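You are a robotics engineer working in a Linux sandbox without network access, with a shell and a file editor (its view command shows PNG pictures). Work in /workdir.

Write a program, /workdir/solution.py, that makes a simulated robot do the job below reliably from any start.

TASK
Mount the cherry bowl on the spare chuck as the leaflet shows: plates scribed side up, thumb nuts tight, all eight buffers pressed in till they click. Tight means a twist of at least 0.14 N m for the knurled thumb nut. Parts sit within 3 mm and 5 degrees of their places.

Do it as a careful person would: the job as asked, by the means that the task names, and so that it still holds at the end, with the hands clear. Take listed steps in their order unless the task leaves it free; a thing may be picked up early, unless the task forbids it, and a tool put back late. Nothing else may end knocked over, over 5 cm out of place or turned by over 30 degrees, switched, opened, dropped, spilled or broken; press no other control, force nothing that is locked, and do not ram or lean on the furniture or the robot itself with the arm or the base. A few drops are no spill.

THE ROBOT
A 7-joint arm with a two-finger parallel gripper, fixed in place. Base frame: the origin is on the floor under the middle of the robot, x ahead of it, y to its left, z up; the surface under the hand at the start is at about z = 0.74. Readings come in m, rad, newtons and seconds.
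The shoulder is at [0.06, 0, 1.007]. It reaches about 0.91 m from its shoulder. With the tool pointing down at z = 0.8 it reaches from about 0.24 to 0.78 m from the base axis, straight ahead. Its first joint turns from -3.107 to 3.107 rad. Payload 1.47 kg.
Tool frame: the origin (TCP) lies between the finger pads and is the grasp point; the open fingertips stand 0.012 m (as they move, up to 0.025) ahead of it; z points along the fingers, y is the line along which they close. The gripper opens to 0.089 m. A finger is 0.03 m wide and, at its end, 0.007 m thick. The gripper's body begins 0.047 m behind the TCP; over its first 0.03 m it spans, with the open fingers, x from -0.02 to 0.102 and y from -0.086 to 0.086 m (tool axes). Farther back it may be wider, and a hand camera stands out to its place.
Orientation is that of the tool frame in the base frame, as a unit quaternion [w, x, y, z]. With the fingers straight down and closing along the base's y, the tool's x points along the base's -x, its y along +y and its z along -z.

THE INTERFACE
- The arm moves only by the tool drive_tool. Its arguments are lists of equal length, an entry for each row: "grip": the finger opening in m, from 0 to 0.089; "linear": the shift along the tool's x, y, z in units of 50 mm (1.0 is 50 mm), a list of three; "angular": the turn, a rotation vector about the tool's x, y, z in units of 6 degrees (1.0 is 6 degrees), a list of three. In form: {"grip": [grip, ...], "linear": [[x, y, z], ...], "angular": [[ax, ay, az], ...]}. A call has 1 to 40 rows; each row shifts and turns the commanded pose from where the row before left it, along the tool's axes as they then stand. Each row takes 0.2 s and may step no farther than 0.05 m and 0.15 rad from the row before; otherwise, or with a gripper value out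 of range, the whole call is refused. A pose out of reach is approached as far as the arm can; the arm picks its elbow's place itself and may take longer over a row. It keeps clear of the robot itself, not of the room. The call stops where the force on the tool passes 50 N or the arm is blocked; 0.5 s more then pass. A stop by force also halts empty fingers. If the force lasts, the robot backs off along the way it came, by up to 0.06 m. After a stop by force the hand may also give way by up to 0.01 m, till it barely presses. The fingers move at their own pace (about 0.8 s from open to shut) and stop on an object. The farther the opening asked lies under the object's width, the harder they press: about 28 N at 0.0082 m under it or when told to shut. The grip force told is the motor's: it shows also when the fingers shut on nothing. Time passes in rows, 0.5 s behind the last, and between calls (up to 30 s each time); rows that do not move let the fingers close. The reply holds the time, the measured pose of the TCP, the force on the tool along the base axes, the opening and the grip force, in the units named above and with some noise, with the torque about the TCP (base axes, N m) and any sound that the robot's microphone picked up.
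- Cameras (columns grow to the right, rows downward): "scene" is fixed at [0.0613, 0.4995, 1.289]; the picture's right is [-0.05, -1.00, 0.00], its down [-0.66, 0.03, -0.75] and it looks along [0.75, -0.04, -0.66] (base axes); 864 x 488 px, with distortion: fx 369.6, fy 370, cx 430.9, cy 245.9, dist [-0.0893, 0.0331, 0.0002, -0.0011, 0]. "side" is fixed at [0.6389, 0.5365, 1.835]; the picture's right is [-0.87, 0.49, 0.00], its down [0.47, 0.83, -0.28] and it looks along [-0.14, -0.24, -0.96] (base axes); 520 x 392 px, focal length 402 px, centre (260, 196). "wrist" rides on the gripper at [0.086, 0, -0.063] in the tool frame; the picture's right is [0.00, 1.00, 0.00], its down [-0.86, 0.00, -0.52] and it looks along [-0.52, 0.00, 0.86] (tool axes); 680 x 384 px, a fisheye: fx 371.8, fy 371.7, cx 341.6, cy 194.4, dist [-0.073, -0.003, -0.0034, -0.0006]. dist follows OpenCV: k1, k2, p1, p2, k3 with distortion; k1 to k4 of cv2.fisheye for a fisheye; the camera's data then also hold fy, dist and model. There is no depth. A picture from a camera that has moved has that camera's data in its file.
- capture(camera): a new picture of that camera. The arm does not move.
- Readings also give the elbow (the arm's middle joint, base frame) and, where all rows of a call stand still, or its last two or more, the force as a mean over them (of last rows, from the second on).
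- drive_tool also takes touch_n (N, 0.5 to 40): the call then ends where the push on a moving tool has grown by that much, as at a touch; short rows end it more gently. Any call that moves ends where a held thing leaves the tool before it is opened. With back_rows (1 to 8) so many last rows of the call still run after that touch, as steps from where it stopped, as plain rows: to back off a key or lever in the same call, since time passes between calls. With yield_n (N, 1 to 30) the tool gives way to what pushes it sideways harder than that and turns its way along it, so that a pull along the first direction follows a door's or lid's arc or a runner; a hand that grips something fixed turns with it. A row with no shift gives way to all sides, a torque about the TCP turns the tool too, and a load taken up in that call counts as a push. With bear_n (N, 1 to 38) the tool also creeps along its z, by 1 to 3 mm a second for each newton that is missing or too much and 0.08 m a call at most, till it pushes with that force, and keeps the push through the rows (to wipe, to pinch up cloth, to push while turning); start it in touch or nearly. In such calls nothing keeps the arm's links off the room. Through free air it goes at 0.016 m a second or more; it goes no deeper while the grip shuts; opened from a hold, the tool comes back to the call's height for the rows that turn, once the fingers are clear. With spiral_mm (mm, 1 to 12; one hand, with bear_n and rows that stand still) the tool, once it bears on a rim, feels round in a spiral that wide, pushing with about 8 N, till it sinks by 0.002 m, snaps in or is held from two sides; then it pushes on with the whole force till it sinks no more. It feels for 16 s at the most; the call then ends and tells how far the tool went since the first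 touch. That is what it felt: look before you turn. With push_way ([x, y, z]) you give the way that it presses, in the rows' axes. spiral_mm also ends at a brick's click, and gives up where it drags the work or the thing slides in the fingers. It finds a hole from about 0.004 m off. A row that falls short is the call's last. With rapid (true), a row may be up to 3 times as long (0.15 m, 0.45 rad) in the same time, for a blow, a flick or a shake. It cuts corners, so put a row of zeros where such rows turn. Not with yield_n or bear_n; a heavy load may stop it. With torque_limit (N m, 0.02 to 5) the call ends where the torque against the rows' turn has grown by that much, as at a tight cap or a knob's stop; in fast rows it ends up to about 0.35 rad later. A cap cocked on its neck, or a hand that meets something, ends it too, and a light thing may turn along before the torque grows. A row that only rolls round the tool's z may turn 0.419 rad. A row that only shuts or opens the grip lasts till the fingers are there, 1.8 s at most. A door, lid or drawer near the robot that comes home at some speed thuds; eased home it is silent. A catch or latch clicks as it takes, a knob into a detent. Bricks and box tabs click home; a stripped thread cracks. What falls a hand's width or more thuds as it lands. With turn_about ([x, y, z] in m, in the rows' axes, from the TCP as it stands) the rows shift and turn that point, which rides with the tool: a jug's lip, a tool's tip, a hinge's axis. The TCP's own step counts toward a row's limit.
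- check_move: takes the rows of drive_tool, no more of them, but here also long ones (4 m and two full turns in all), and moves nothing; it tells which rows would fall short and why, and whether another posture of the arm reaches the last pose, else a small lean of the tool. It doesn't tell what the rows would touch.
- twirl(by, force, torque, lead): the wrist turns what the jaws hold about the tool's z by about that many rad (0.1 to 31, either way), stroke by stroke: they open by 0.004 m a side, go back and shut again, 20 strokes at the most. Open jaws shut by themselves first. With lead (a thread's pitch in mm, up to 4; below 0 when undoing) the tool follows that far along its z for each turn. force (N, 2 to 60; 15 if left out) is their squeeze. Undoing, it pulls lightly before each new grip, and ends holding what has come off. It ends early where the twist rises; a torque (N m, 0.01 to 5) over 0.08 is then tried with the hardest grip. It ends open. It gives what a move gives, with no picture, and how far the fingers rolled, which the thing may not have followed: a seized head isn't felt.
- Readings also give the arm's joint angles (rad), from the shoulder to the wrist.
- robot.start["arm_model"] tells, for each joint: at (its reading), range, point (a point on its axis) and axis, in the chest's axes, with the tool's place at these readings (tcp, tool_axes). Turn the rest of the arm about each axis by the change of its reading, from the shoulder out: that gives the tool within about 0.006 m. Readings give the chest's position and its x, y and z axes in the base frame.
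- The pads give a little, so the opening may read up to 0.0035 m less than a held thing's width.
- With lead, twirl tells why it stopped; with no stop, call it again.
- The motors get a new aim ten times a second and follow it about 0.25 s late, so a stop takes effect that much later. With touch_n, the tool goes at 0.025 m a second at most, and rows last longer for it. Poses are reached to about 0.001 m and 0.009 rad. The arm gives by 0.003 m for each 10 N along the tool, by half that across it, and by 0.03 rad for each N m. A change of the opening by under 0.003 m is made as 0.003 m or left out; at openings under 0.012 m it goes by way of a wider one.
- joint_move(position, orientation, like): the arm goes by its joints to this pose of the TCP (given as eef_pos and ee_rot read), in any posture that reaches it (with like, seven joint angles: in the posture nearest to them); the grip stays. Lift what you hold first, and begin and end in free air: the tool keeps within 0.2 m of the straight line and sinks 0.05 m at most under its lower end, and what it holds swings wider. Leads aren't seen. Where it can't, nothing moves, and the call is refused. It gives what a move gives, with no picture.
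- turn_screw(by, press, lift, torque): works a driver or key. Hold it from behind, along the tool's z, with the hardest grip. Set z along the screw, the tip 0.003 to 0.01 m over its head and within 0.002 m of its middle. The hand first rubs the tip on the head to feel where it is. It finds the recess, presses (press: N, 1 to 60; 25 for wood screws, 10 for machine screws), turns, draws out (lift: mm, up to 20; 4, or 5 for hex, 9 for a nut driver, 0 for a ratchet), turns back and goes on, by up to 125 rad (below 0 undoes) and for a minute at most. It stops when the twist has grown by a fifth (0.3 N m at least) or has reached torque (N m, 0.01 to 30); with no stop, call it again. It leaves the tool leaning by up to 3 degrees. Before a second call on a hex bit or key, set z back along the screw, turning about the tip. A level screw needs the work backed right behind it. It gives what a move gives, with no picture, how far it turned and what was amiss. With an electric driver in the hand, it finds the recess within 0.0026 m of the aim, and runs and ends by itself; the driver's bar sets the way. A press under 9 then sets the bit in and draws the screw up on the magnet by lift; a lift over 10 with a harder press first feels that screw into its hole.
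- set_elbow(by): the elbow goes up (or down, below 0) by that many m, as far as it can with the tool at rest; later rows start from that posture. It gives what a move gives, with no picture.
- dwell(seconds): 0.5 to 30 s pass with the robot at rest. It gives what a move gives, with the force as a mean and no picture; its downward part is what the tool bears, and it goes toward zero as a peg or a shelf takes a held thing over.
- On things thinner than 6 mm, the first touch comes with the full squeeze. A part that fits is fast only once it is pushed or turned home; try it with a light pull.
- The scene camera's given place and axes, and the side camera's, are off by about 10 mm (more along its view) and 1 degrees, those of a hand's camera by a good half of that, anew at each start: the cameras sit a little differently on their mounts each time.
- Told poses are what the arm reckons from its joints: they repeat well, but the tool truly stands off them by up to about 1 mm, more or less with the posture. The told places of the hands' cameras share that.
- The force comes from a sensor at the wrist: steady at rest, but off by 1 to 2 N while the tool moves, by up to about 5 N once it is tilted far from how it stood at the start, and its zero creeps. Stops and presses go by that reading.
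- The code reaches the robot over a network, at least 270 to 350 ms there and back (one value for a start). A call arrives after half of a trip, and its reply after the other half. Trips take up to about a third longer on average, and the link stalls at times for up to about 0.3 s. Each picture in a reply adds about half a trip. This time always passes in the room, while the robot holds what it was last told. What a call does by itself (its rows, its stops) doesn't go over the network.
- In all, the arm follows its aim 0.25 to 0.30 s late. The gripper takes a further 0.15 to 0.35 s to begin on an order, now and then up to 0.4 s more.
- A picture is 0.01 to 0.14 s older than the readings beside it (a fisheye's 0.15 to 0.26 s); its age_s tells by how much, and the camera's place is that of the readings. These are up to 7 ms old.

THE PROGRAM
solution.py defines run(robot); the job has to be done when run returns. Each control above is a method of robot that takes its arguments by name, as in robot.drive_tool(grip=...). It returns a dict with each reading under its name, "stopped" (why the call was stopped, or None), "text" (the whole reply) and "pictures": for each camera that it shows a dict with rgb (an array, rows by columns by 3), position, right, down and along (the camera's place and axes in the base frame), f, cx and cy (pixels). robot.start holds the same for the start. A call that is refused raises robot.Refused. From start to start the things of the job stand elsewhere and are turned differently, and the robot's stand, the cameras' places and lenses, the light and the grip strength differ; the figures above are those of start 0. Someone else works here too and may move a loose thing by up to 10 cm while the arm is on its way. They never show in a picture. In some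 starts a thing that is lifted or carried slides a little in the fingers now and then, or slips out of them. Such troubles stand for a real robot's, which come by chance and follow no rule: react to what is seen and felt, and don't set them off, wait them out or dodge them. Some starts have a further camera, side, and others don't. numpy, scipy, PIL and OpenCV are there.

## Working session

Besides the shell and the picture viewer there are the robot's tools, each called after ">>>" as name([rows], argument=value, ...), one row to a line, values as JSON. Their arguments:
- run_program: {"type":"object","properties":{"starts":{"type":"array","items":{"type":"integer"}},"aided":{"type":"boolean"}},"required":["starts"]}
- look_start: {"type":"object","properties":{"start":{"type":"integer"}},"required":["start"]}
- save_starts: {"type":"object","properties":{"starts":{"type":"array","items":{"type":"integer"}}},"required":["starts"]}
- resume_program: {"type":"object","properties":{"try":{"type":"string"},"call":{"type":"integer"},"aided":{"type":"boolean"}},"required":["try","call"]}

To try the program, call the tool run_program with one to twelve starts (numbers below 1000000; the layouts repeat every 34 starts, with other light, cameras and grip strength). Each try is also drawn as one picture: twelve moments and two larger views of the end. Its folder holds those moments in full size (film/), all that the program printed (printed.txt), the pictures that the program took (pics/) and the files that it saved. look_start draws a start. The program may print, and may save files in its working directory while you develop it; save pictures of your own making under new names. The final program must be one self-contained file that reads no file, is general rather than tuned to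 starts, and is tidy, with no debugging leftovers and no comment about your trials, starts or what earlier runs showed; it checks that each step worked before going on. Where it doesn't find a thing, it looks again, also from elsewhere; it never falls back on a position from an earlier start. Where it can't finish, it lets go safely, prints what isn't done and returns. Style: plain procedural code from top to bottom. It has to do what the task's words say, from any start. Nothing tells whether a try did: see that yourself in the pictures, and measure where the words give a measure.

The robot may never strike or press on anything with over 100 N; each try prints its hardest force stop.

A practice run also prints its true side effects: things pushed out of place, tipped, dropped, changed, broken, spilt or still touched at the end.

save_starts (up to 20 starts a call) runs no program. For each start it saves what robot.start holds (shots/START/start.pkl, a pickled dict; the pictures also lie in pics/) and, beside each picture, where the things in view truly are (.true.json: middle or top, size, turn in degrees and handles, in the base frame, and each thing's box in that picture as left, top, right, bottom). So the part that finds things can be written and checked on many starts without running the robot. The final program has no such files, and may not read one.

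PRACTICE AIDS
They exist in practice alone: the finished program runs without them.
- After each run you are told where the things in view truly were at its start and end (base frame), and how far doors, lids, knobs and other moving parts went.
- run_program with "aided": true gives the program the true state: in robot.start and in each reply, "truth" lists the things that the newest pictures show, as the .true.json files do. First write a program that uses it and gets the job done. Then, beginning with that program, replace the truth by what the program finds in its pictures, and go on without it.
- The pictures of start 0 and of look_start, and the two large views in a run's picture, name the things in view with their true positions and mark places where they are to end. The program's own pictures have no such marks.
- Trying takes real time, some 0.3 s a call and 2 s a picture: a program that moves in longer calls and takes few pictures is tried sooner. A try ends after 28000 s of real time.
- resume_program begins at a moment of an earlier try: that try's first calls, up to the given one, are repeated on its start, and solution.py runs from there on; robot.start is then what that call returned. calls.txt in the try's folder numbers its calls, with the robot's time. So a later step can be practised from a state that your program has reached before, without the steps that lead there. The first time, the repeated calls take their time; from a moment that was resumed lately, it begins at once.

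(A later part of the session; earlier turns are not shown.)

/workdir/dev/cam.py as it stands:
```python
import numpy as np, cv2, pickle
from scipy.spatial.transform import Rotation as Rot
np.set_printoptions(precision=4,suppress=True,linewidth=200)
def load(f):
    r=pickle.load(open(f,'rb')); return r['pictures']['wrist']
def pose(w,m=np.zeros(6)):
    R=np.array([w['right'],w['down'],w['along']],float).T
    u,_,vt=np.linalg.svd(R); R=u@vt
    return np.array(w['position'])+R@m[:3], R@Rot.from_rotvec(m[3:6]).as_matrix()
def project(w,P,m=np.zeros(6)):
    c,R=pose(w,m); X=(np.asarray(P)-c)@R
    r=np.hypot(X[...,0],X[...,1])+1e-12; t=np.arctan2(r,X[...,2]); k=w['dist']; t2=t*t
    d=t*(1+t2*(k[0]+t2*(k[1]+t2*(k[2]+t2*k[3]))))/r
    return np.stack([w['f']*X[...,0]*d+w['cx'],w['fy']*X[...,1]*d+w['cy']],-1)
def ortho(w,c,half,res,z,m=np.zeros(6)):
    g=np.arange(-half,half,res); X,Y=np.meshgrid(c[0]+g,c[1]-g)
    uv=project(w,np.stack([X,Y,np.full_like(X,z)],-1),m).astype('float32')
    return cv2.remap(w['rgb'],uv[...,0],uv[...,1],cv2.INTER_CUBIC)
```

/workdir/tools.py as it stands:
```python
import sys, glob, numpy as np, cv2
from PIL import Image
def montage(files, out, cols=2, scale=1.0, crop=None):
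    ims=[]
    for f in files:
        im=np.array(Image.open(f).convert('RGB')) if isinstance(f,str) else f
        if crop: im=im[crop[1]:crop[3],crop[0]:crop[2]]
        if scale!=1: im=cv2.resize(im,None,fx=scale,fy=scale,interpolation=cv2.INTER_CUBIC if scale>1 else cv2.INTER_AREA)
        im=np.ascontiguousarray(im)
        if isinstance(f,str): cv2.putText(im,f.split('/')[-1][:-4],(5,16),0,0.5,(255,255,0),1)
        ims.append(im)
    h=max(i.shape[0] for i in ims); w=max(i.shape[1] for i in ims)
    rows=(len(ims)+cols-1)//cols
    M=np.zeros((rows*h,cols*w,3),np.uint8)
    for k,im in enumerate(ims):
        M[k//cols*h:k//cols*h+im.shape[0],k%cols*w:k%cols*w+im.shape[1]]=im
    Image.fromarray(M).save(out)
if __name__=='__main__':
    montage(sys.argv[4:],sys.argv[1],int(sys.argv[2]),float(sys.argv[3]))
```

View /workdir/tmp/m.png

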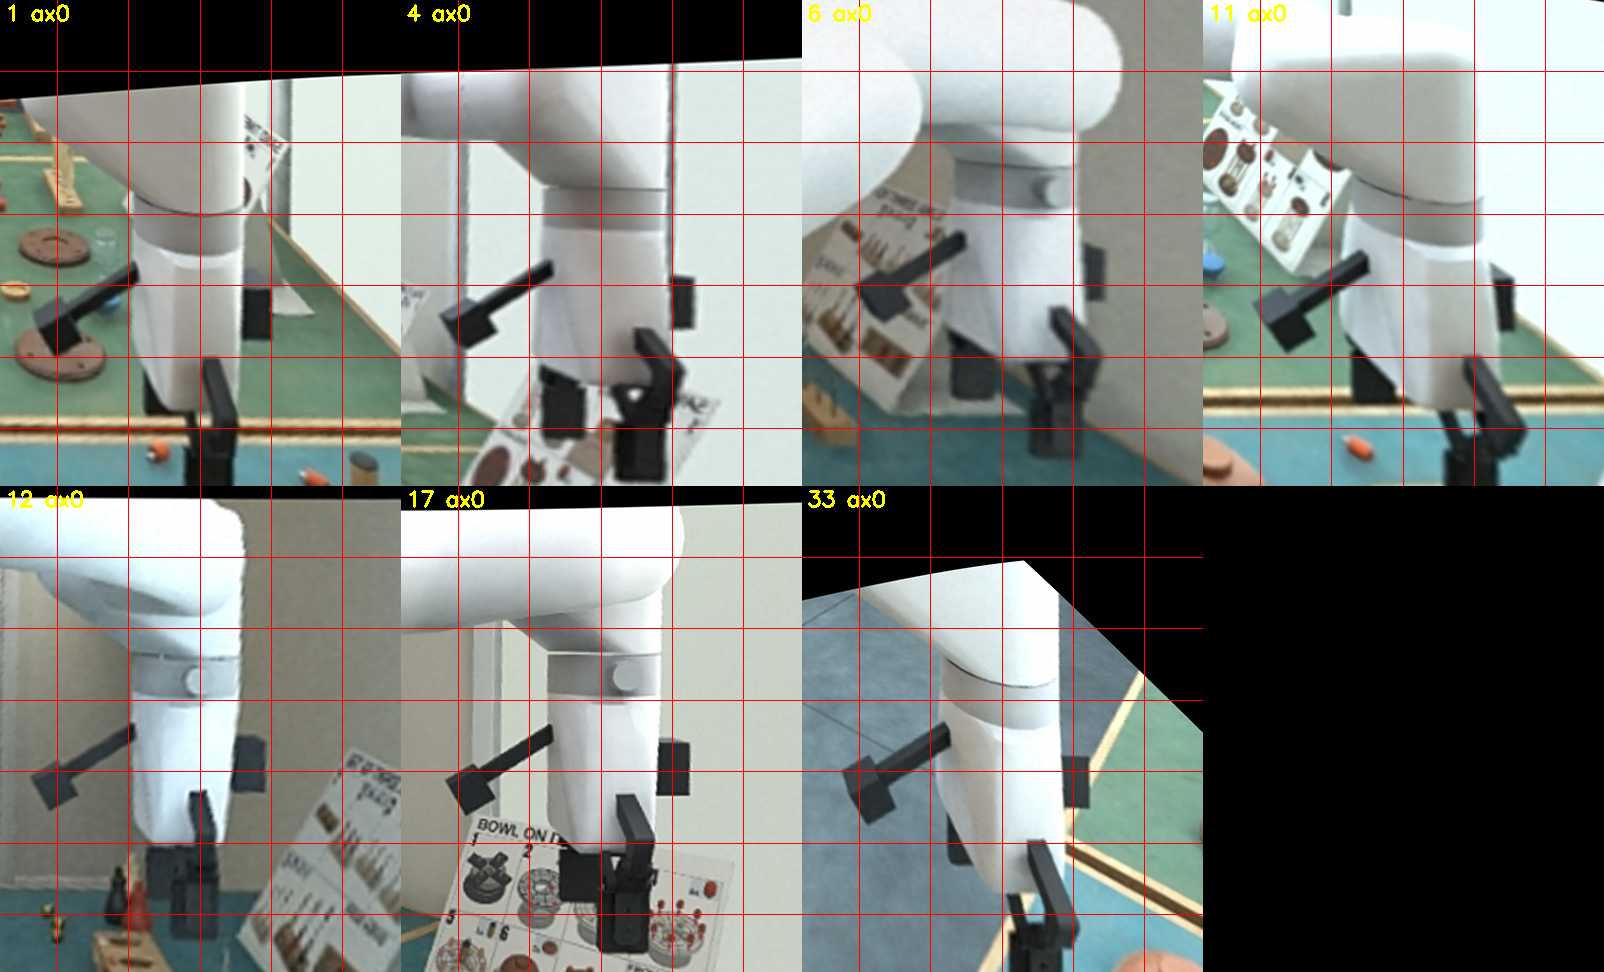

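```bash
cd /workdir; python3 - <<'EOF'
import sys; sys.path.insert(0,'dev')
from cam import *
import tools
ims=[]
for i in range(34):
    s=pickle.load(open(f'shots/{i}/start.pkl','rb')); w=s['pictures']['side']
    c,R=pose(w); X=(s['pictures']['scene']['position']-c)@R
    uv=X[:2]/X[2]*w['f']+[w['cx'],w['cy']]
    if X[2]>0 and 0<uv[0]<520 and 0<uv[1]<392:
        im=w['rgb'].copy(); cv2.circle(im,tuple(int(a) for a in uv),5,(255,0,0),1); cv2.putText(im,str(i),(5,20),0,0.7,(255,255,0),2); ims.append(im)
print(len(ims))
tools.montage(ims[:3],'tmp/m.png',3,1)
ims=[]
for i in range(34):
    s=pickle.load(open(f'shots/{i}/start.pkl','rb')); im=s['pictures']['wrist']['rgb'].copy(); cv2.putText(im,str(i),(5,40),0,1.2,(255,255,0),2); ims.append(im)
tools.montage(ims,'tmp/m2.png',5,0.5)
EOF
```

```text
2
```

View /workdir/tmp/m.png

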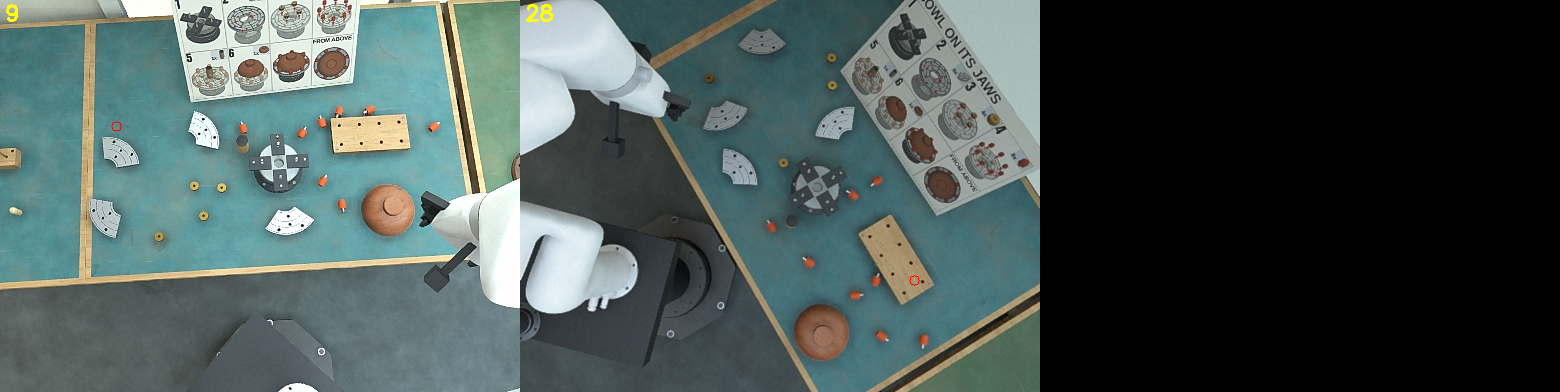

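View /workdir/tmp/m2.png

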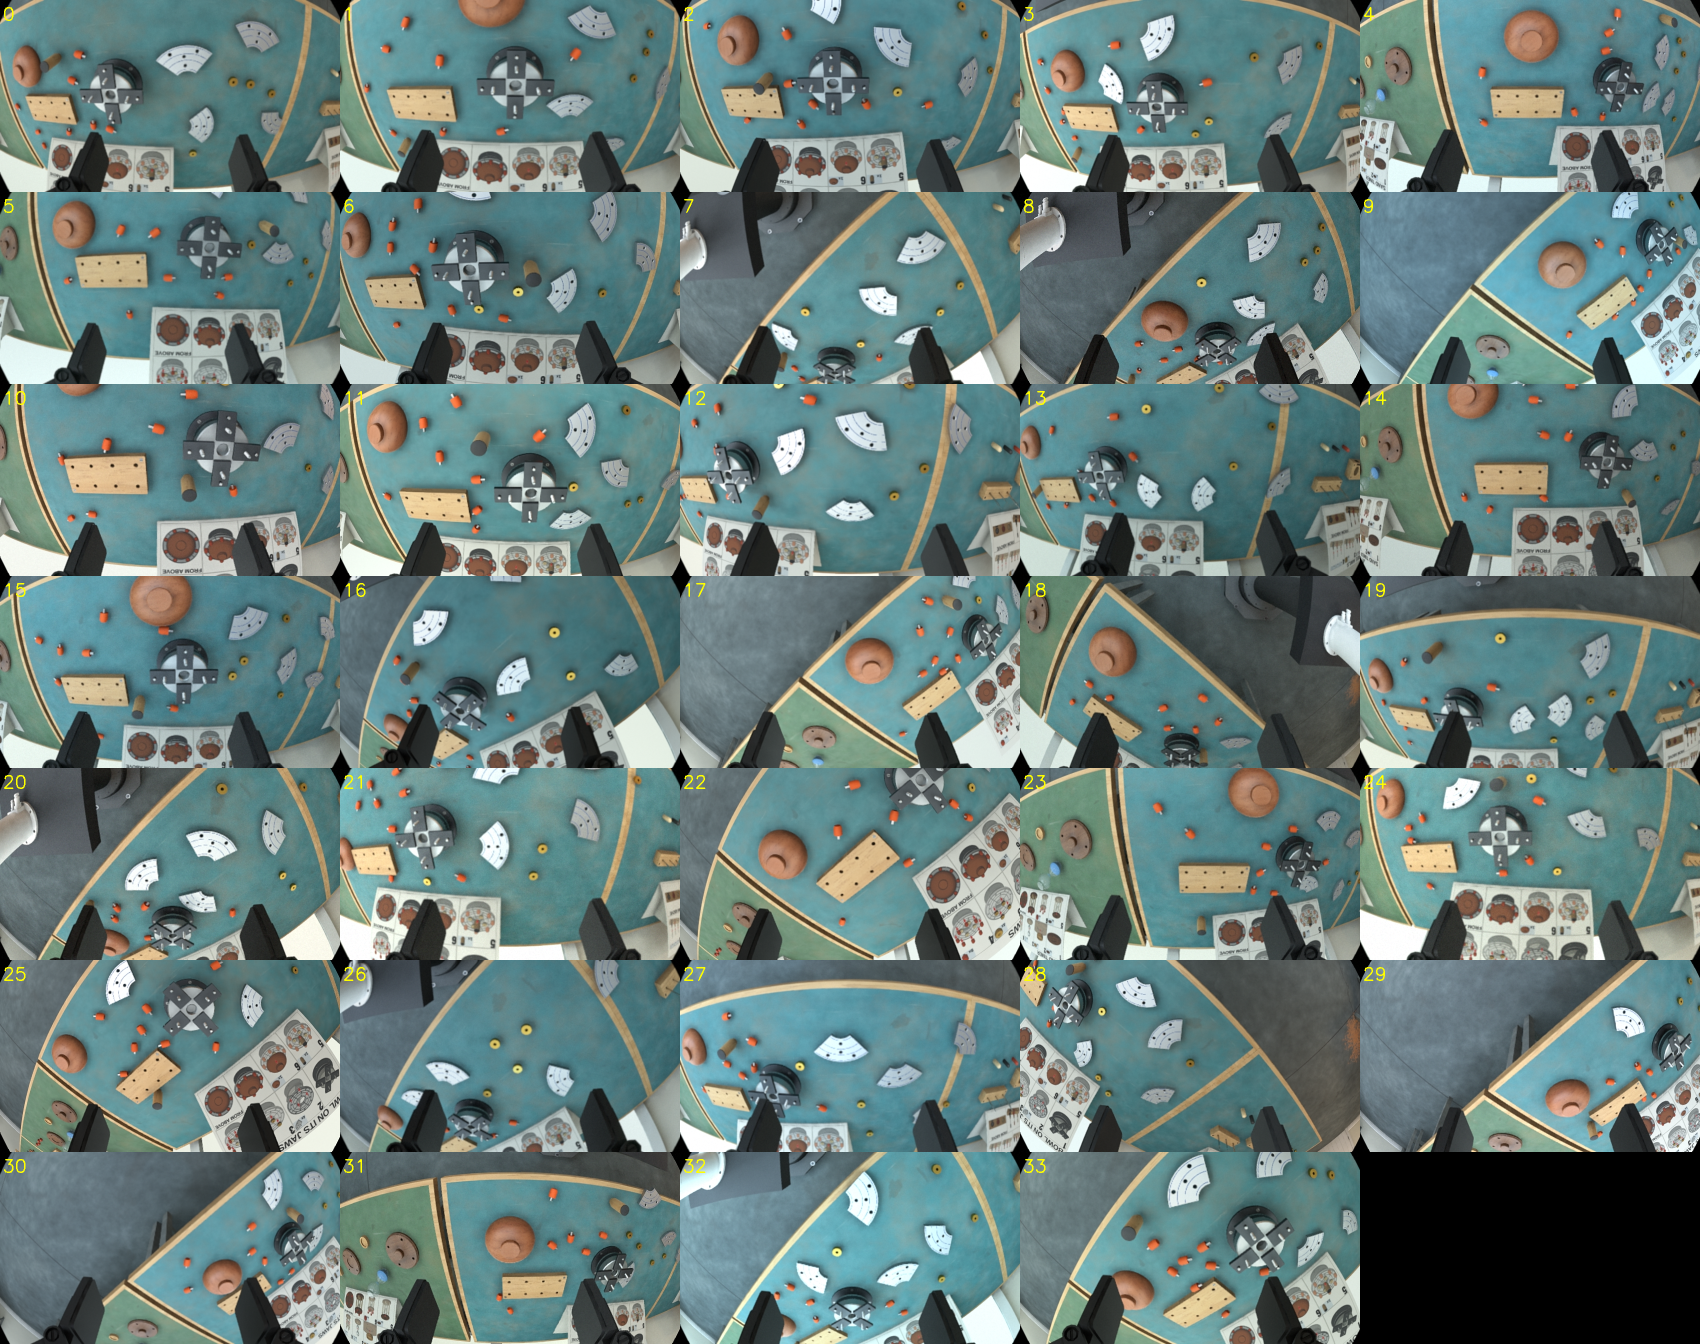

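```bash
cd /workdir; cat > dev/stats.py <<'EOF'
import sys,json; sys.path.insert(0,'dev')
from cam import *
from PIL import Image
import collections
D=collections.defaultdict(list)
for i in range(34):
    s=pickle.load(open(f'shots/{i}/start.pkl','rb')); w=s['pictures']['wrist']
    im=w['rgb'].astype(float)+4
    lr=np.log(im[...,0]/im[...,1]); lb=np.log(im[...,2]/im[...,1]); L=np.log(im.mean(-1))
    m=(lr<-0.3)&(lb>-0.15)&(im[...,1]>50)
    t=np.array([np.median(lr[m]),np.median(lb[m]),np.median(L[m])])
    D['table'].append(t)
    D['table_p99'].append([np.percentile(lr[(lr<-0.1)&(lb>-0.15)],95),0,0])
    for th in json.load(open(f'shots/{i}/pics/000_wrist.true.json'))['things']:
        n=th['name'].split()[-1]; b=th['box']; c=np.array(th['centre'])
        uv=project(w,c); 
        if not(20<uv[0]<660 and 5<uv[1]<255): continue
        b=[max(0,b[0]),max(0,b[1]),b[2],b[3]]
        sl=(slice(b[1],b[3]),slice(b[0],b[2])); a=lr[sl]; 
        if a.size<20: continue
        k=a>np.percentile(a,70)
        D[n].append([np.median(a[k]),np.median(lb[sl][k]),np.median(L[sl][k])-t[2]])
for k,v in D.items():
    v=np.array(v); print(k,len(v),'\n',np.percentile(v,[0,5,50,95,100],axis=0).T.round(2))
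EOF
python3 dev/stats.py
```

```text
Traceback (most recent call last):
  File "/workdir/dev/stats.py", line 15, in <module>
    n=th['name'].split()[-1]; b=th['box']; c=np.array(th['centre'])
                                ~~^^^^^^^
KeyError: 'box'
```

```bash
cd /workdir; sed -i "s/n=th\['name'\].split()\[-1\]; b=th\['box'\]/n=th['name'].split()[-1]; b=th.get('box',[0,0,0,0])/" dev/stats.py; python3 dev/stats.py
```

```text
table 34 
 [[-0.49 -0.47 -0.41 -0.39 -0.38]
 [-0.01  0.    0.03  0.07  0.09]
 [ 4.68  4.69  4.8   4.98  4.99]]
table_p99 34 
 [[-0.23 -0.22 -0.13 -0.11 -0.11]
 [ 0.    0.    0.    0.    0.  ]
 [ 0.    0.    0.    0.    0.  ]]
plate 87 
 [[-0.17 -0.1  -0.05  0.01  0.14]
 [-0.25 -0.06  0.    0.04  0.08]
 [ 0.01  0.11  0.39  0.75  0.81]]
plug 20 
 [[-0.01  0.03  0.16  0.2   0.21]
 [-0.39 -0.39 -0.33 -0.23 -0.13]
 [-0.42 -0.38 -0.18  0.02  0.06]]
bowl 19 
 [[ 0.29  0.33  0.4   0.43  0.43]
 [-0.34 -0.34 -0.32 -0.26 -0.24]
 [-0.28 -0.28 -0.19  0.01  0.1 ]]
nut 91 
 [[-0.02  0.04  0.17  0.26  0.34]
 [-0.84 -0.81 -0.72 -0.58 -0.43]
 [-0.52 -0.4  -0.13  0.46  0.59]]
buffer 129 
 [[ 0.14  0.59  0.76  0.82  0.84]
 [-0.67 -0.64 -0.55 -0.37 -0.05]
 [-0.54 -0.21 -0.02  0.16  0.27]]
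```

```bash
cd /workdir; mkdir -p parts; cat > parts/10_base.py <<'EOF'
"""Mounts the cherry bowl on the spare chuck: plates, thumb nuts, buffers, plug, bowl."""
import cv2
import numpy as np
from scipy.optimize import least_squares, minimize
from scipy.spatial.transform import Rotation

MM = 0.001
DEG = np.pi / 180
UP = np.array([0.0, 0.0, 1.0])
BENCH = 0.74
OPEN = 0.089

state = {}


class Failed(Exception):
    """A step could not be done."""


# ---------------------------------------------------------------- poses

def pose(place=(0, 0, 0), turn=(0, 0, 0)):
    T = np.eye(4)
    T[:3, :3] = Rotation.from_rotvec(turn).as_matrix()
    T[:3, 3] = place
    return T


def flat(x, y, z, yaw=0.0):
    return pose((x, y, z), (0, 0, yaw))


def hand(place, yaw, tilt=0.0):
    """Tool pose with the camera's side toward yaw; a tilt above 0 lifts that side."""
    return flat(*place, yaw) @ pose(turn=(0, -tilt, 0)) @ pose(turn=(np.pi, 0, 0))


def moved(T, shift):
    T = T.copy()
    T[:3, 3] += shift
    return T


def apply(T, points):
    return np.asarray(points) @ T[:3, :3].T + T[:3, 3]


def inverse(T):
    return np.linalg.inv(T)


def turn_of(T):
    return Rotation.from_matrix(T[:3, :3]).as_rotvec()


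def yaw_of(T):
    return np.arctan2(T[1, 0], T[0, 0])


def way(yaw):
    return np.array([np.cos(yaw), np.sin(yaw), 0.0])


def wrap(angle, period=2 * np.pi):
    return (angle + period / 2) % period - period / 2


def apart(a, b):
    return float(np.hypot(a[0] - b[0], a[1] - b[1]))


def between(A, B, share):
    T = A @ pose(turn=share * turn_of(inverse(A) @ B))
    T[:3, 3] = A[:3, 3] + share * (B[:3, 3] - A[:3, 3])
    return T


def grid(xs, ys, zs):
    return np.stack(np.meshgrid(xs, ys, zs), -1).reshape(-1, 3).astype(float)
EOF
cat > parts/20_arm.py <<'EOF'


# ---------------------------------------------------------------- the arm's kinematics

def arm_frames(q):
    """Joint points, joint axes and tool poses for rows of joint angles."""
    model = state["model"]
    R = np.tile(np.eye(3), (len(q), 1, 1))
    t = np.tile(model["chest"], (len(q), 1))
    points, axes = [], []
    for k in range(7):
        points.append(R @ model["point"][k] + t)
        axes.append(R @ model["axis"][k])
        R = R @ Rotation.from_rotvec(np.outer(q[:, k] - model["at"][k], model["axis"][k])).as_matrix()
        t = points[k] - R @ model["point"][k]
    T = np.tile(np.eye(4), (len(q), 1, 1))
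    T[:, :3, :3] = R @ model["tool_axes"].T
    T[:, :3, 3] = R @ model["tcp"] + t
    return np.stack(points, 1), np.stack(axes, 1), T


def bearing(place):
    shoulder = state["model"]["point"][0]
    return np.arctan2(place[..., 1] - shoulder[1], place[..., 0] - shoulder[0])


def postures(goals):
    """Elbow-up joint angles for tool poses, and how much room the joints have there (below 0: none)."""
    goals = np.asarray(goals)
    q = np.tile([0.0, 0.3, 0.0, 1.8, 0.0, 1.1, 0.0], (len(goals), 1))
    q[:, 0] = bearing(goals[:, :3, 3])
    weight = np.array([1, 1, 0.3, 1, 1, 1, 0])
    for _ in range(40):
        points, axes, T = arm_frames(q)
        z, z_goal = T[:, :3, 2], goals[:, :3, 2]
        miss = np.hstack([goals[:, :3, 3] - T[:, :3, 3], 0.3 * (z_goal - z)])
        J = np.concatenate([np.cross(axes, T[:, None, :3, 3] - points), 0.3 * np.cross(axes, z[:, None])], 2)
        J = J * weight[:, None]
        pull = np.linalg.solve(J.transpose(0, 2, 1) @ J + 2e-4 * np.eye(6), miss[..., None])
        step = (J @ pull)[..., 0] * weight
        q += step / np.maximum(1, np.abs(step).max(1, keepdims=True) / 0.25)
        q[:, 3] = np.minimum(q[:, 3], 3.1)
    x_goal = goals[:, :3, 0]
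    q[:, 6] = np.arctan2((x_goal * T[:, :3, 1]).sum(1), (x_goal * T[:, :3, 0]).sum(1))
    stretch = np.linalg.norm(points[:, 5] - points[:, 1], axis=1)
    room = np.min([2.9 - np.abs(q[:, 6]), 2.2 - np.abs(q[:, 4]), 3.0 - q[:, 3], q[:, 5] - 0.12,
                   2.6 - q[:, 5], 10 * (0.6465 - stretch)], 0)
    return q, np.where(np.linalg.norm(miss, axis=1) < 1 * MM, room, -1.0)
EOF
cat > parts/30_cam.py <<'EOF'


# ---------------------------------------------------------------- the wrist camera

def camera_pose(view, mount=None):
    return view["tool"] @ (state["mount"] if mount is None else mount)


def project(view, points, mount=None):
    """Pixels of points given in the base frame."""
    camera = camera_pose(view, mount)
    X = (points - camera[:3, 3]) @ camera[:3, :3]
    radius = np.hypot(X[..., 0], X[..., 1]) + 1e-12
    angle = np.minimum(np.arctan2(radius, X[..., 2]), 1.4)
    scale = angle * np.polyval([*view["dist"][::-1], 1], angle ** 2) / radius
    return np.stack([view["f"] * X[..., 0] * scale + view["cx"], view["fy"] * X[..., 1] * scale + view["cy"]], -1)


def rays(view, pixels, mount=None):
    """Unit directions, in the base frame, of the sight lines through pixels."""
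    xy = (np.asarray(pixels, float) - [view["cx"], view["cy"]]) / [view["f"], view["fy"]]
    bent = np.linalg.norm(xy, axis=-1, keepdims=True) + 1e-12
    angle = bent
    for _ in range(12):
        angle = bent / np.polyval([*view["dist"][::-1], 1], np.minimum(angle, 1.4) ** 2)
    return np.concatenate([xy / bent * np.sin(angle), np.cos(angle)], -1) @ camera_pose(view, mount)[:3, :3].T


def on_level(view, pixels, z):
    """Where the sight lines through pixels meet the height z."""
    eye, ray = camera_pose(view)[:3, 3], rays(view, pixels)
    return eye + ray * (z - eye[2]) / np.minimum(ray[..., 2:], -0.05)


def sample(image, pixels):
    pixels = np.asarray(pixels, np.float32)
    rows = pixels.reshape(-1, 1, 2) if pixels.ndim == 2 else pixels
    values = cv2.remap(image, rows, None, cv2.INTER_LINEAR)
    return values.reshape(pixels.shape[:-1] + image.shape[2:])


def make_view(picture, tool, gap):
    """A picture with its colour maps: light (log brightness), red and blue (log ratios to green, bench at 0)."""
    view = {key: picture[key] for key in ("rgb", "f", "fy", "cx", "cy", "dist")}
    view["tool"] = tool
    rgb = picture["rgb"].astype(np.float32)
    log = np.log(cv2.GaussianBlur(rgb, (0, 0), 0.7) + 6)
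    red, blue = log[..., 0] - log[..., 1], log[..., 2] - log[..., 1]
    bench = (red < -0.27) & (blue > -0.15) & (rgb[..., 1] > 50)
    if bench.sum() > 5000:
        state["bench_colour"] = [np.median(m[bench]) for m in (red, blue, log.mean(2))]
    red0, blue0, light0 = state.get("bench_colour", (-0.4, 0.03, 4.8))
    view.update(red=red - red0, blue=blue - blue0, light=log.mean(2) - light0,
                grey=cv2.GaussianBlur(rgb.mean(2), (0, 0), 0.7) / np.exp(light0))
    free = np.ones(red.shape, np.uint8)
    for side in (-1, 1):
        finger = grid([-0.019, 0.019], side * (gap / 2 + np.array([0, 0.013])), [-0.04, tip_reach(gap) + 0.002])
        knuckle = grid([-0.019, 0.019], side * (gap / 2 + np.array([0, 0.04])), [-0.04, tip_reach(gap) - 0.04])
        for box in (finger, knuckle):
            cv2.fillConvexPoly(free, cv2.convexHull(project(view, apply(tool, box)).astype(np.int32)), 0)
    rows, columns = np.indices(red.shape)
    free[np.hypot(columns - view["cx"], rows - view["cy"]) > 335] = 0
    free[[0, -1]] = free[:, [0, -1]] = 0
    view["free"] = free.astype(np.float32)
    return view


def tip_reach(gap):
    """How far the fingertips stand ahead of the TCP at this opening."""
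    return np.sqrt(0.055 ** 2 - (gap / 2 - 0.009) ** 2) - 0.0298


def plan_view(view, T, half, step):
    """Pixels of a square patch in the plane of T; rows run along its y, columns along its x."""
    line = np.arange(-half, half + step / 2, step)
    x, y = np.meshgrid(line, line)
    return project(view, apply(T, np.stack([x, y, 0 * x], -1)))
EOF
cat > dev/load.py <<'EOF'
import pickle, glob, json, numpy as np, sys
sys.path.insert(0,'/workdir')
import tools
np.set_printoptions(precision=4,suppress=True,linewidth=200)
exec(''.join(open(f).read() for f in sorted(glob.glob('/workdir/parts/*.py'))))
def told_camera(w):
    C=np.eye(4); C[:3,:3]=Rotation.from_matrix(np.array([w['right'],w['down'],w['along']]).T).as_matrix(); C[:3,3]=w['position']; return C
def read_pose(r):
    q=r['ee_rot']; return pose(r['eef_pos'],Rotation.from_quat(list(q[1:])+[q[0]]).as_rotvec())
def init(i):
    s=pickle.load(open(f'/workdir/shots/{i%34}/start.pkl','rb'))
    state.clear()
    state['model']={k:np.array(v,float) for k,v in s['arm_model'].items()}; state['model']['chest']=np.array(s['chest position'])
    state['mount']=inverse(read_pose(s))@told_camera(s['pictures']['wrist'])
    state['now']=s; state['things']=[]; state['held']=None; state['grip']=OPEN
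    return s
def truth(i):
    T={}
    for c in ('scene','wrist','side'):
        for t in json.load(open(f'/workdir/shots/{i%34}/pics/000_{c}.true.json'))['things']:
            T[(t['name'],tuple(t['centre']))]=t
    return list(T.values())
EOF
cat > dev/t1.py <<'EOF'
exec(open('/workdir/dev/load.py').read())
import time
def chuck_pattern(yaw, half, step):
    line = np.arange(-half, half + step / 2, step)
    x, y = np.meshgrid(line, line)
    u, v = np.abs(x * np.cos(yaw) + y * np.sin(yaw)), np.abs(y * np.cos(yaw) - x * np.sin(yaw))
    along, across, r = np.maximum(u, v), np.minimum(u, v), np.hypot(x, y)
    jaw = (along > 0.017) & (along < 0.067) & (across < 0.015)
    return np.where(jaw, -1, np.where(r < 0.042, 1, 0)).astype(np.float32), (jaw | (r < 0.042)).astype(np.float32)
ims=[]
for i in range(34):
    s=init(i); v=make_view(s['pictures']['wrist'],read_pose(s),OPEN)
    eye=camera_pose(v)[:3,3]; c=eye+[0.1,0,0]
    px=plan_view(v,flat(c[0],c[1],0.805),0.5,0.002)
    free=sample(v['free'],px); L=np.clip(sample(v['light'],px),-0.4,0.4)*free; Rd=(np.clip(sample(v['red'],px),0,0.35)-0.1)*free
    best=(-1,)
    for yaw in np.arange(0,90,6)*DEG:
        a,b=chuck_pattern(yaw,0.07,0.002)
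        m=cv2.matchTemplate(L,a,cv2.TM_CCOEFF_NORMED)+cv2.matchTemplate(Rd,b,cv2.TM_CCOEFF_NORMED)
        _,mx,_,loc=cv2.minMaxLoc(m)
        if mx>best[0]:
            m2=m.copy(); cv2.circle(m2,loc,25,0,-1)
            best=(mx,yaw,loc,m2.max())
    p=c[:2]+(np.array(best[2])+35)*0.002-0.5
    print(i,round(best[0],2),round(best[3],2),round(best[1]/DEG),p.round(3), 'r %.3f'%np.hypot(p[0]-0.06,p[1]))
s=init(0); t=time.time()
G=[hand((r,0.1,0.767),y*DEG,t_*DEG) for r,y,t_ in [(0.25,0,0),(0.5,0,0),(0.77,0,0),(0.79,0,0),(0.88,0,30),(0.92,0,50),(0.5,90,60),(0.5,0,60),(0.7,0,60),(0.5,45,60),(0.5,135,60),(0.5,180,-30),(0.5,90,-30)]]
q,room=postures(G); print(time.time()-t); print(np.c_[q,room].round(2))
EOF
python3 dev/t1.py
```

```text
0 1.19 0.79 0 [0.504 0.217] r 0.494
1 1.26 0.82 0 [0.498 0.011] r 0.438
2 1.1 0.7 0 [ 0.502 -0.089] r 0.451
3 1.11 0.78 0 [0.448 0.264] r 0.469
4 1.12 0.82 0 [0.552 0.152] r 0.515
5 1.44 0.69 0 [ 0.505 -0.1  ] r 0.456
6 1.23 1.0 0 [ 0.5   -0.034] r 0.441
7 1.06 1.0 42 [0.433 0.402] r 0.549
8 0.91 0.71 48 [0.412 0.432] r 0.557
9 1.03 0.67 42 [0.465 0.4  ] r 0.570
10 1.28 0.91 0 [0.507 0.06 ] r 0.451
11 1.6 1.0 36 [ 0.882 -0.38 ] r 0.905
12 1.52 0.79 6 [0.863 0.028] r 0.803
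13 1.0 0.68 0 [ 0.549 -0.124] r 0.505
14 1.21 0.79 0 [ 0.507 -0.042] r 0.449
15 1.23 0.81 0 [ 0.503 -0.046] r 0.445
16 1.45 0.64 18 [0.725 0.71 ] r 0.973
17 1.06 0.64 42 [0.418 0.431] r 0.560
18 0.8 0.77 48 [ 0.465 -0.459] r 0.613
19 0.8 0.68 60 [0.33  0.424] r 0.503
20 1.0 0.72 0 [0.508 0.089] r 0.457
21 1.09 0.72 0 [0.45  0.063] r 0.395
22 1.05 0.7 42 [0.35  0.435] r 0.522
23 0.85 0.74 0 [ 0.449 -0.038] r 0.391
24 1.18 0.75 0 [ 0.447 -0.138] r 0.411
25 1.29 0.75 42 [0.458 0.331] r 0.517
26 1.0 0.72 0 [0.592 0.093] r 0.540
27 1.19 0.77 24 [0.786 0.459] r 0.859
28 0.95 0.65 48 [ 0.374 -0.418] r 0.523
29 1.07 0.68 42 [0.487 0.3  ] r 0.522
30 0.98 0.64 48 [0.517 0.396] r 0.605
31 0.89 0.78 0 [ 0.483 -0.002] r 0.423
32 0.93 0.66 42 [0.487 0.365] r 0.562
33 1.45 0.97 36 [ 0.863 -0.09 ] r 0.808
0.009371042251586914
[[ 0.48 -0.42 -0.    3.1  -0.    0.42  0.49 -1.  ]
 [ 0.22  0.3   0.    2.32 -0.    0.52  0.22  0.4 ]
 [ 0.14  1.21  0.    0.71  0.    1.22  0.14  0.06]
 [ 0.14  1.45  0.    0.28 -0.    1.4   0.14 -1.  ]
 [ 0.14  1.32 -0.01  0.71 -0.11  0.59  0.21  0.06]
 [ 0.13  1.48 -0.06  0.63 -0.31  0.17  0.43  0.02]
 [-0.2   0.56  0.    2.15  1.17  1.18 -2.68  0.22]
 [ 0.35  0.28 -0.01  2.65 -2.75  0.85  3.05 -0.55]
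 [ 0.67  0.99 -0.52  2.08  0.1  -0.81  0.48 -0.93]
 [-0.05  0.33  0.01  2.57  2.18  0.89 -2.91 -0.01]
 [-0.09  0.88  0.    1.53  0.59  1.64 -2.7   0.2 ]
 [ 0.22  0.29 -0.1   2.36 -2.21  0.05 -0.8  -0.07]
 [ 0.42  0.44 -0.    2.11 -0.61  0.92 -0.7   0.8 ]]
```

```bash
cd /workdir; cat > dev/t1.py <<'EOF'
exec(open('/workdir/dev/load.py').read())
def spot_chuck(view):
    step, half = 2 * MM, 0.45
    eye = camera_pose(view)
    middle = on_level(view, [view["cx"], view["cy"]], 0.805)
    pixels = plan_view(view, flat(*middle), half, step)
    free, red, blue, light = (sample(view[k], pixels) for k in ("free", "red", "blue", "light"))
    bench = (free * (red < 0.17) * (blue > -0.15)).astype(np.float32)
    grey = (free * (red > 0.2) * (red < 0.55) * (np.abs(blue) < 0.2)).astype(np.float32)
    dark = grey * (light < -0.05)
    x, y = np.meshgrid(*2 * [np.arange(-0.09, 0.091, step)])
    r = np.hypot(x, y)
    def share(image, mask):
        return cv2.matchTemplate(image, mask.astype(np.float32) / mask.sum(), cv2.TM_CCORR)
    around = np.minimum(share(bench, (r > 0.072) & (r < 0.09)), 0.6) + share(grey, r < 0.04)
    best = (-9, None)
    for yaw in np.arange(0, 90, 5) * DEG:
        u, v = np.abs(x * np.cos(yaw) + y * np.sin(yaw)), np.abs(y * np.cos(yaw) - x * np.sin(yaw))
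        along, across = np.maximum(u, v), np.minimum(u, v)
        jaws = (along > 0.019) & (along < 0.066) & (across < 0.014)
        gaps = ((across > 0.018) & (r < 0.07)) | ((along > 0.072) & (r < 0.085))
        _, score, _, at = cv2.minMaxLoc(around + share(dark, jaws) - share(dark, gaps))
        if score > best[0]:
            best = (score, flat(*(middle[:2] + np.array(at) * step + 0.09 - half), 0.805, yaw))
    return best
ims=[]
for i in range(34):
    s=init(i); v=make_view(s['pictures']['wrist'],read_pose(s),OPEN)
    sc,T=spot_chuck(v)
    print(i,round(sc,2),round(yaw_of(T)/DEG),T[:2,3].round(3),end=' | ')
    im=sample(v['rgb'],plan_view(v,T,0.1,0.0012)); cv2.putText(im,'%d %.2f'%(i,sc),(5,20),0,0.6,(255,255,0),2); ims.append(im)
tools.montage(ims,'tmp/m.png',9,1)
EOF
python3 dev/t1.py
```

```text
Traceback (most recent call last):
  File "/workdir/dev/t1.py", line 29, in <module>
    sc,T=spot_chuck(v)
         ~~~~~~~~~~^^^
  File "/workdir/dev/t1.py", line 15, in spot_chuck
    around = np.minimum(share(bench, (r > 0.072) & (r < 0.09)), 0.6) + share(grey, r < 0.04)
                        ~~~~~^^^^^^^^^^^^^^^^^^^^^^^^^^^^^^^^^
  File "/workdir/dev/t1.py", line 14, in share
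    return cv2.matchTemplate(image, mask.astype(np.float32) / mask.sum(), cv2.TM_CCORR)
           ~~~~~~~~~~~~~~~~~^^^^^^^^^^^^^^^^^^^^^^^^^^^^^^^^^^^^^^^^^^^^^^^^^^^^^^^^^^^
cv2.error: OpenCV(4.12.0) /io/opencv/modules/imgproc/src/templmatch.cpp:1168: error: (-215:Assertion failed) (depth == CV_8U || depth == CV_32F) && type == _templ.type() && _img.dims() <= 2 in function 'matchTemplate'
```

View /workdir/tmp/m.png

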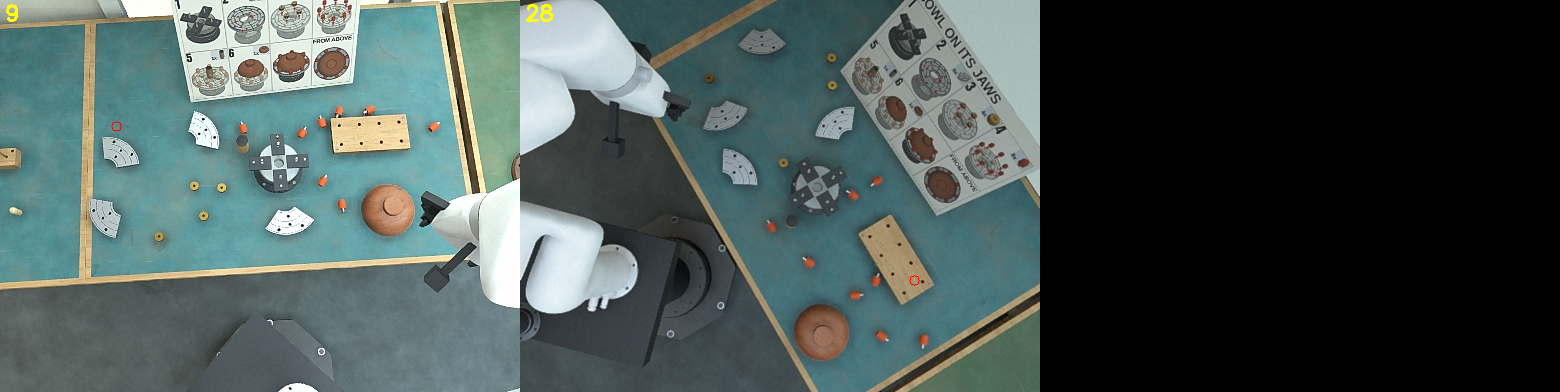

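```bash
cd /workdir; sed -i 's|mask.astype(np.float32) / mask.sum()|(mask / mask.sum()).astype(np.float32)|' dev/t1.py; python3 dev/t1.py
```

```text
0 2.31 0 [0.506 0.218] | 1 2.37 0 [0.5   0.012] | 2 2.37 0 [ 0.503 -0.09 ] | 3 2.31 0 [0.448 0.265] | 4 2.36 0 [0.554 0.155] | 5 2.42 0 [ 0.508 -0.098] | 6 2.42 0 [ 0.502 -0.034] | 7 2.37 45 [0.435 0.4  ] | 8 2.24 45 [0.412 0.434] | 9 2.38 45 [0.467 0.402] | 10 2.42 0 [0.508 0.062] | 11 2.36 0 [ 0.556 -0.036] | 12 1.86 0 [0.494 0.075] | 13 2.07 0 [ 0.548 -0.121] | 14 2.43 0 [ 0.507 -0.039] | 15 2.35 0 [ 0.504 -0.044] | 16 2.08 45 [0.47  0.292] | 17 2.14 40 [0.414 0.421] | 18 2.03 45 [ 0.466 -0.454] | 19 1.69 35 [0.195 0.105] | 20 2.11 45 [0.372 0.407] | 21 2.22 0 [0.45  0.064] | 22 2.02 45 [0.354 0.435] | 23 2.28 0 [ 0.45  -0.032] | 24 2.35 0 [ 0.447 -0.137] | 25 2.43 45 [0.457 0.331] | 26 2.25 45 [0.468 0.303] | 27 1.58 75 [0.257 0.417] | 28 1.93 45 [ 0.369 -0.412] | 29 1.83 80 [0.498 0.267] | 30 2.22 45 [0.516 0.391] | 31 2.19 0 [0.484 0.002] | 32 2.04 45 [0.485 0.366] | 33 2.35 45 [0.512 0.328] | 
```

View /workdir/tmp/m.png

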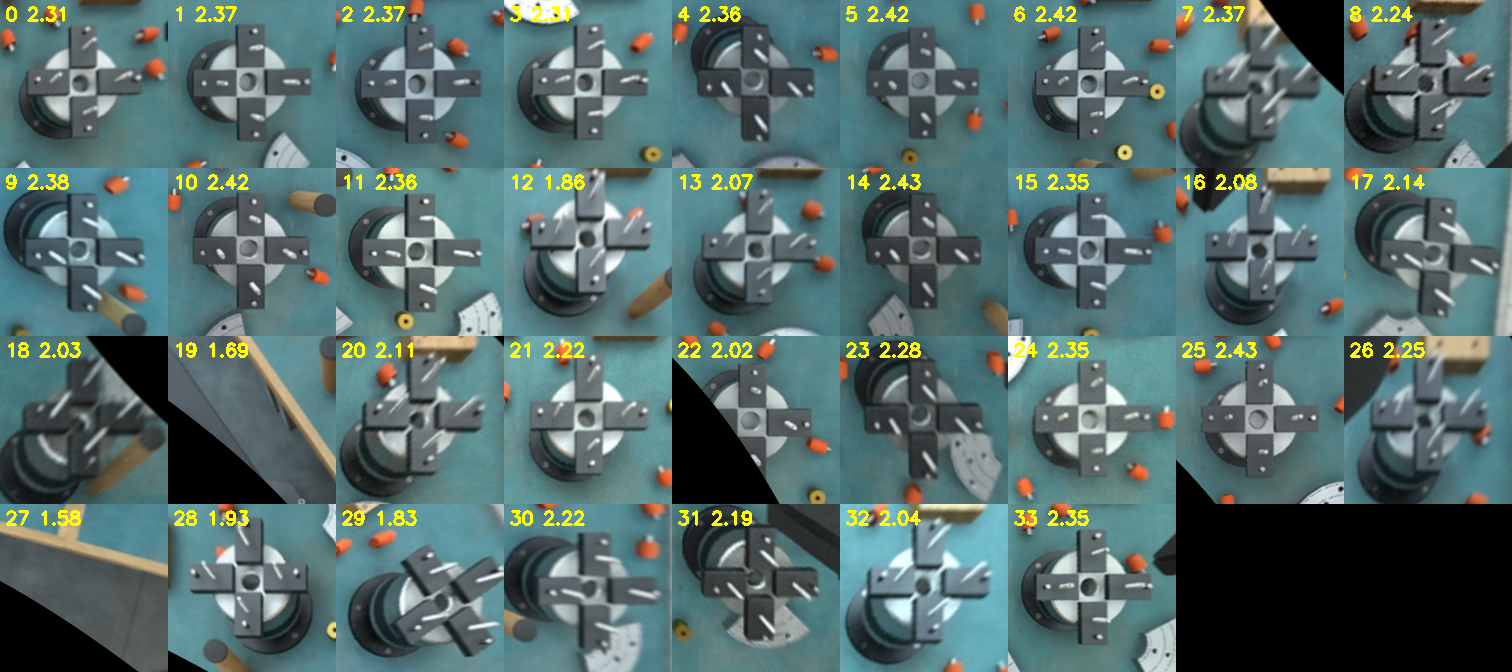

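```bash
cd /workdir; python3 - <<'EOF'
exec(open('/workdir/dev/t1.py').read().split('ims=[]')[0])
import collections
D=collections.defaultdict(list); ims=[]
C={}
for i in range(34):
    s=init(i); v=make_view(s['pictures']['wrist'],read_pose(s),OPEN)
    sc,T=spot_chuck(v)
    if sc<1.85: continue
    az=np.arctan2(T[1,3],T[0,3]); yaw=round((az+wrap(yaw_of(T)-az,np.pi/2))/(45*DEG))*45*DEG
    B=flat(T[0,3],T[1,3],0.74,yaw); C[i]=B
    for t in truth(i):
        D[t['name'].split()[-1]].append(apply(inverse(B),t['centre'])[:2])
    D['robot'].append(apply(inverse(B),[0,0,0])[:2])
    if i in (0,7,9,25,28,33,5,14):
        w=s['pictures']['side']; Cm=told_camera(w); line=np.arange(-0.55,0.55,0.0022); x,y=np.meshgrid(-line*0.7,-line,indexing='ij')
        X=apply(inverse(Cm)@B,np.stack([x+0.05,y+0.05,0*x],-1)); im=sample(w['rgb'],X[...,:2]/X[...,2:]*w['f']+[w['cx'],w['cy']]); ims.append(cv2.resize(im,(500,350)))
for k,v in D.items():
    v=np.array(v); print(k,v.min(0).round(3),v.max(0).round(3),np.sort(np.hypot(*v.T))[:6].round(3))
pickle.dump(C,open('dev/chucks.pkl','wb'))
tools.montage(ims[:6],'tmp/m.png',3,1)
EOF
```

```text
plate [-0.211 -0.13 ] [0.241 0.492] [0.095 0.128 0.131 0.133 0.134 0.138]
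plug [-0.204 -0.383] [0.248 0.159] [0.084 0.088 0.098 0.1   0.103 0.109]
bowl [-0.196 -0.4  ] [ 0.054 -0.041] [0.151 0.16  0.166 0.224 0.24  0.248]
nut [-0.214 -0.044] [0.219 0.485] [0.082 0.092 0.099 0.1   0.102 0.104]
buffer [-0.191 -0.435] [0.271 0.234] [0.078 0.082 0.084 0.086 0.086 0.086]
robot [-0.651 -0.265] [-0.447  0.137] [0.451 0.455 0.467 0.484 0.5   0.5  ]
```

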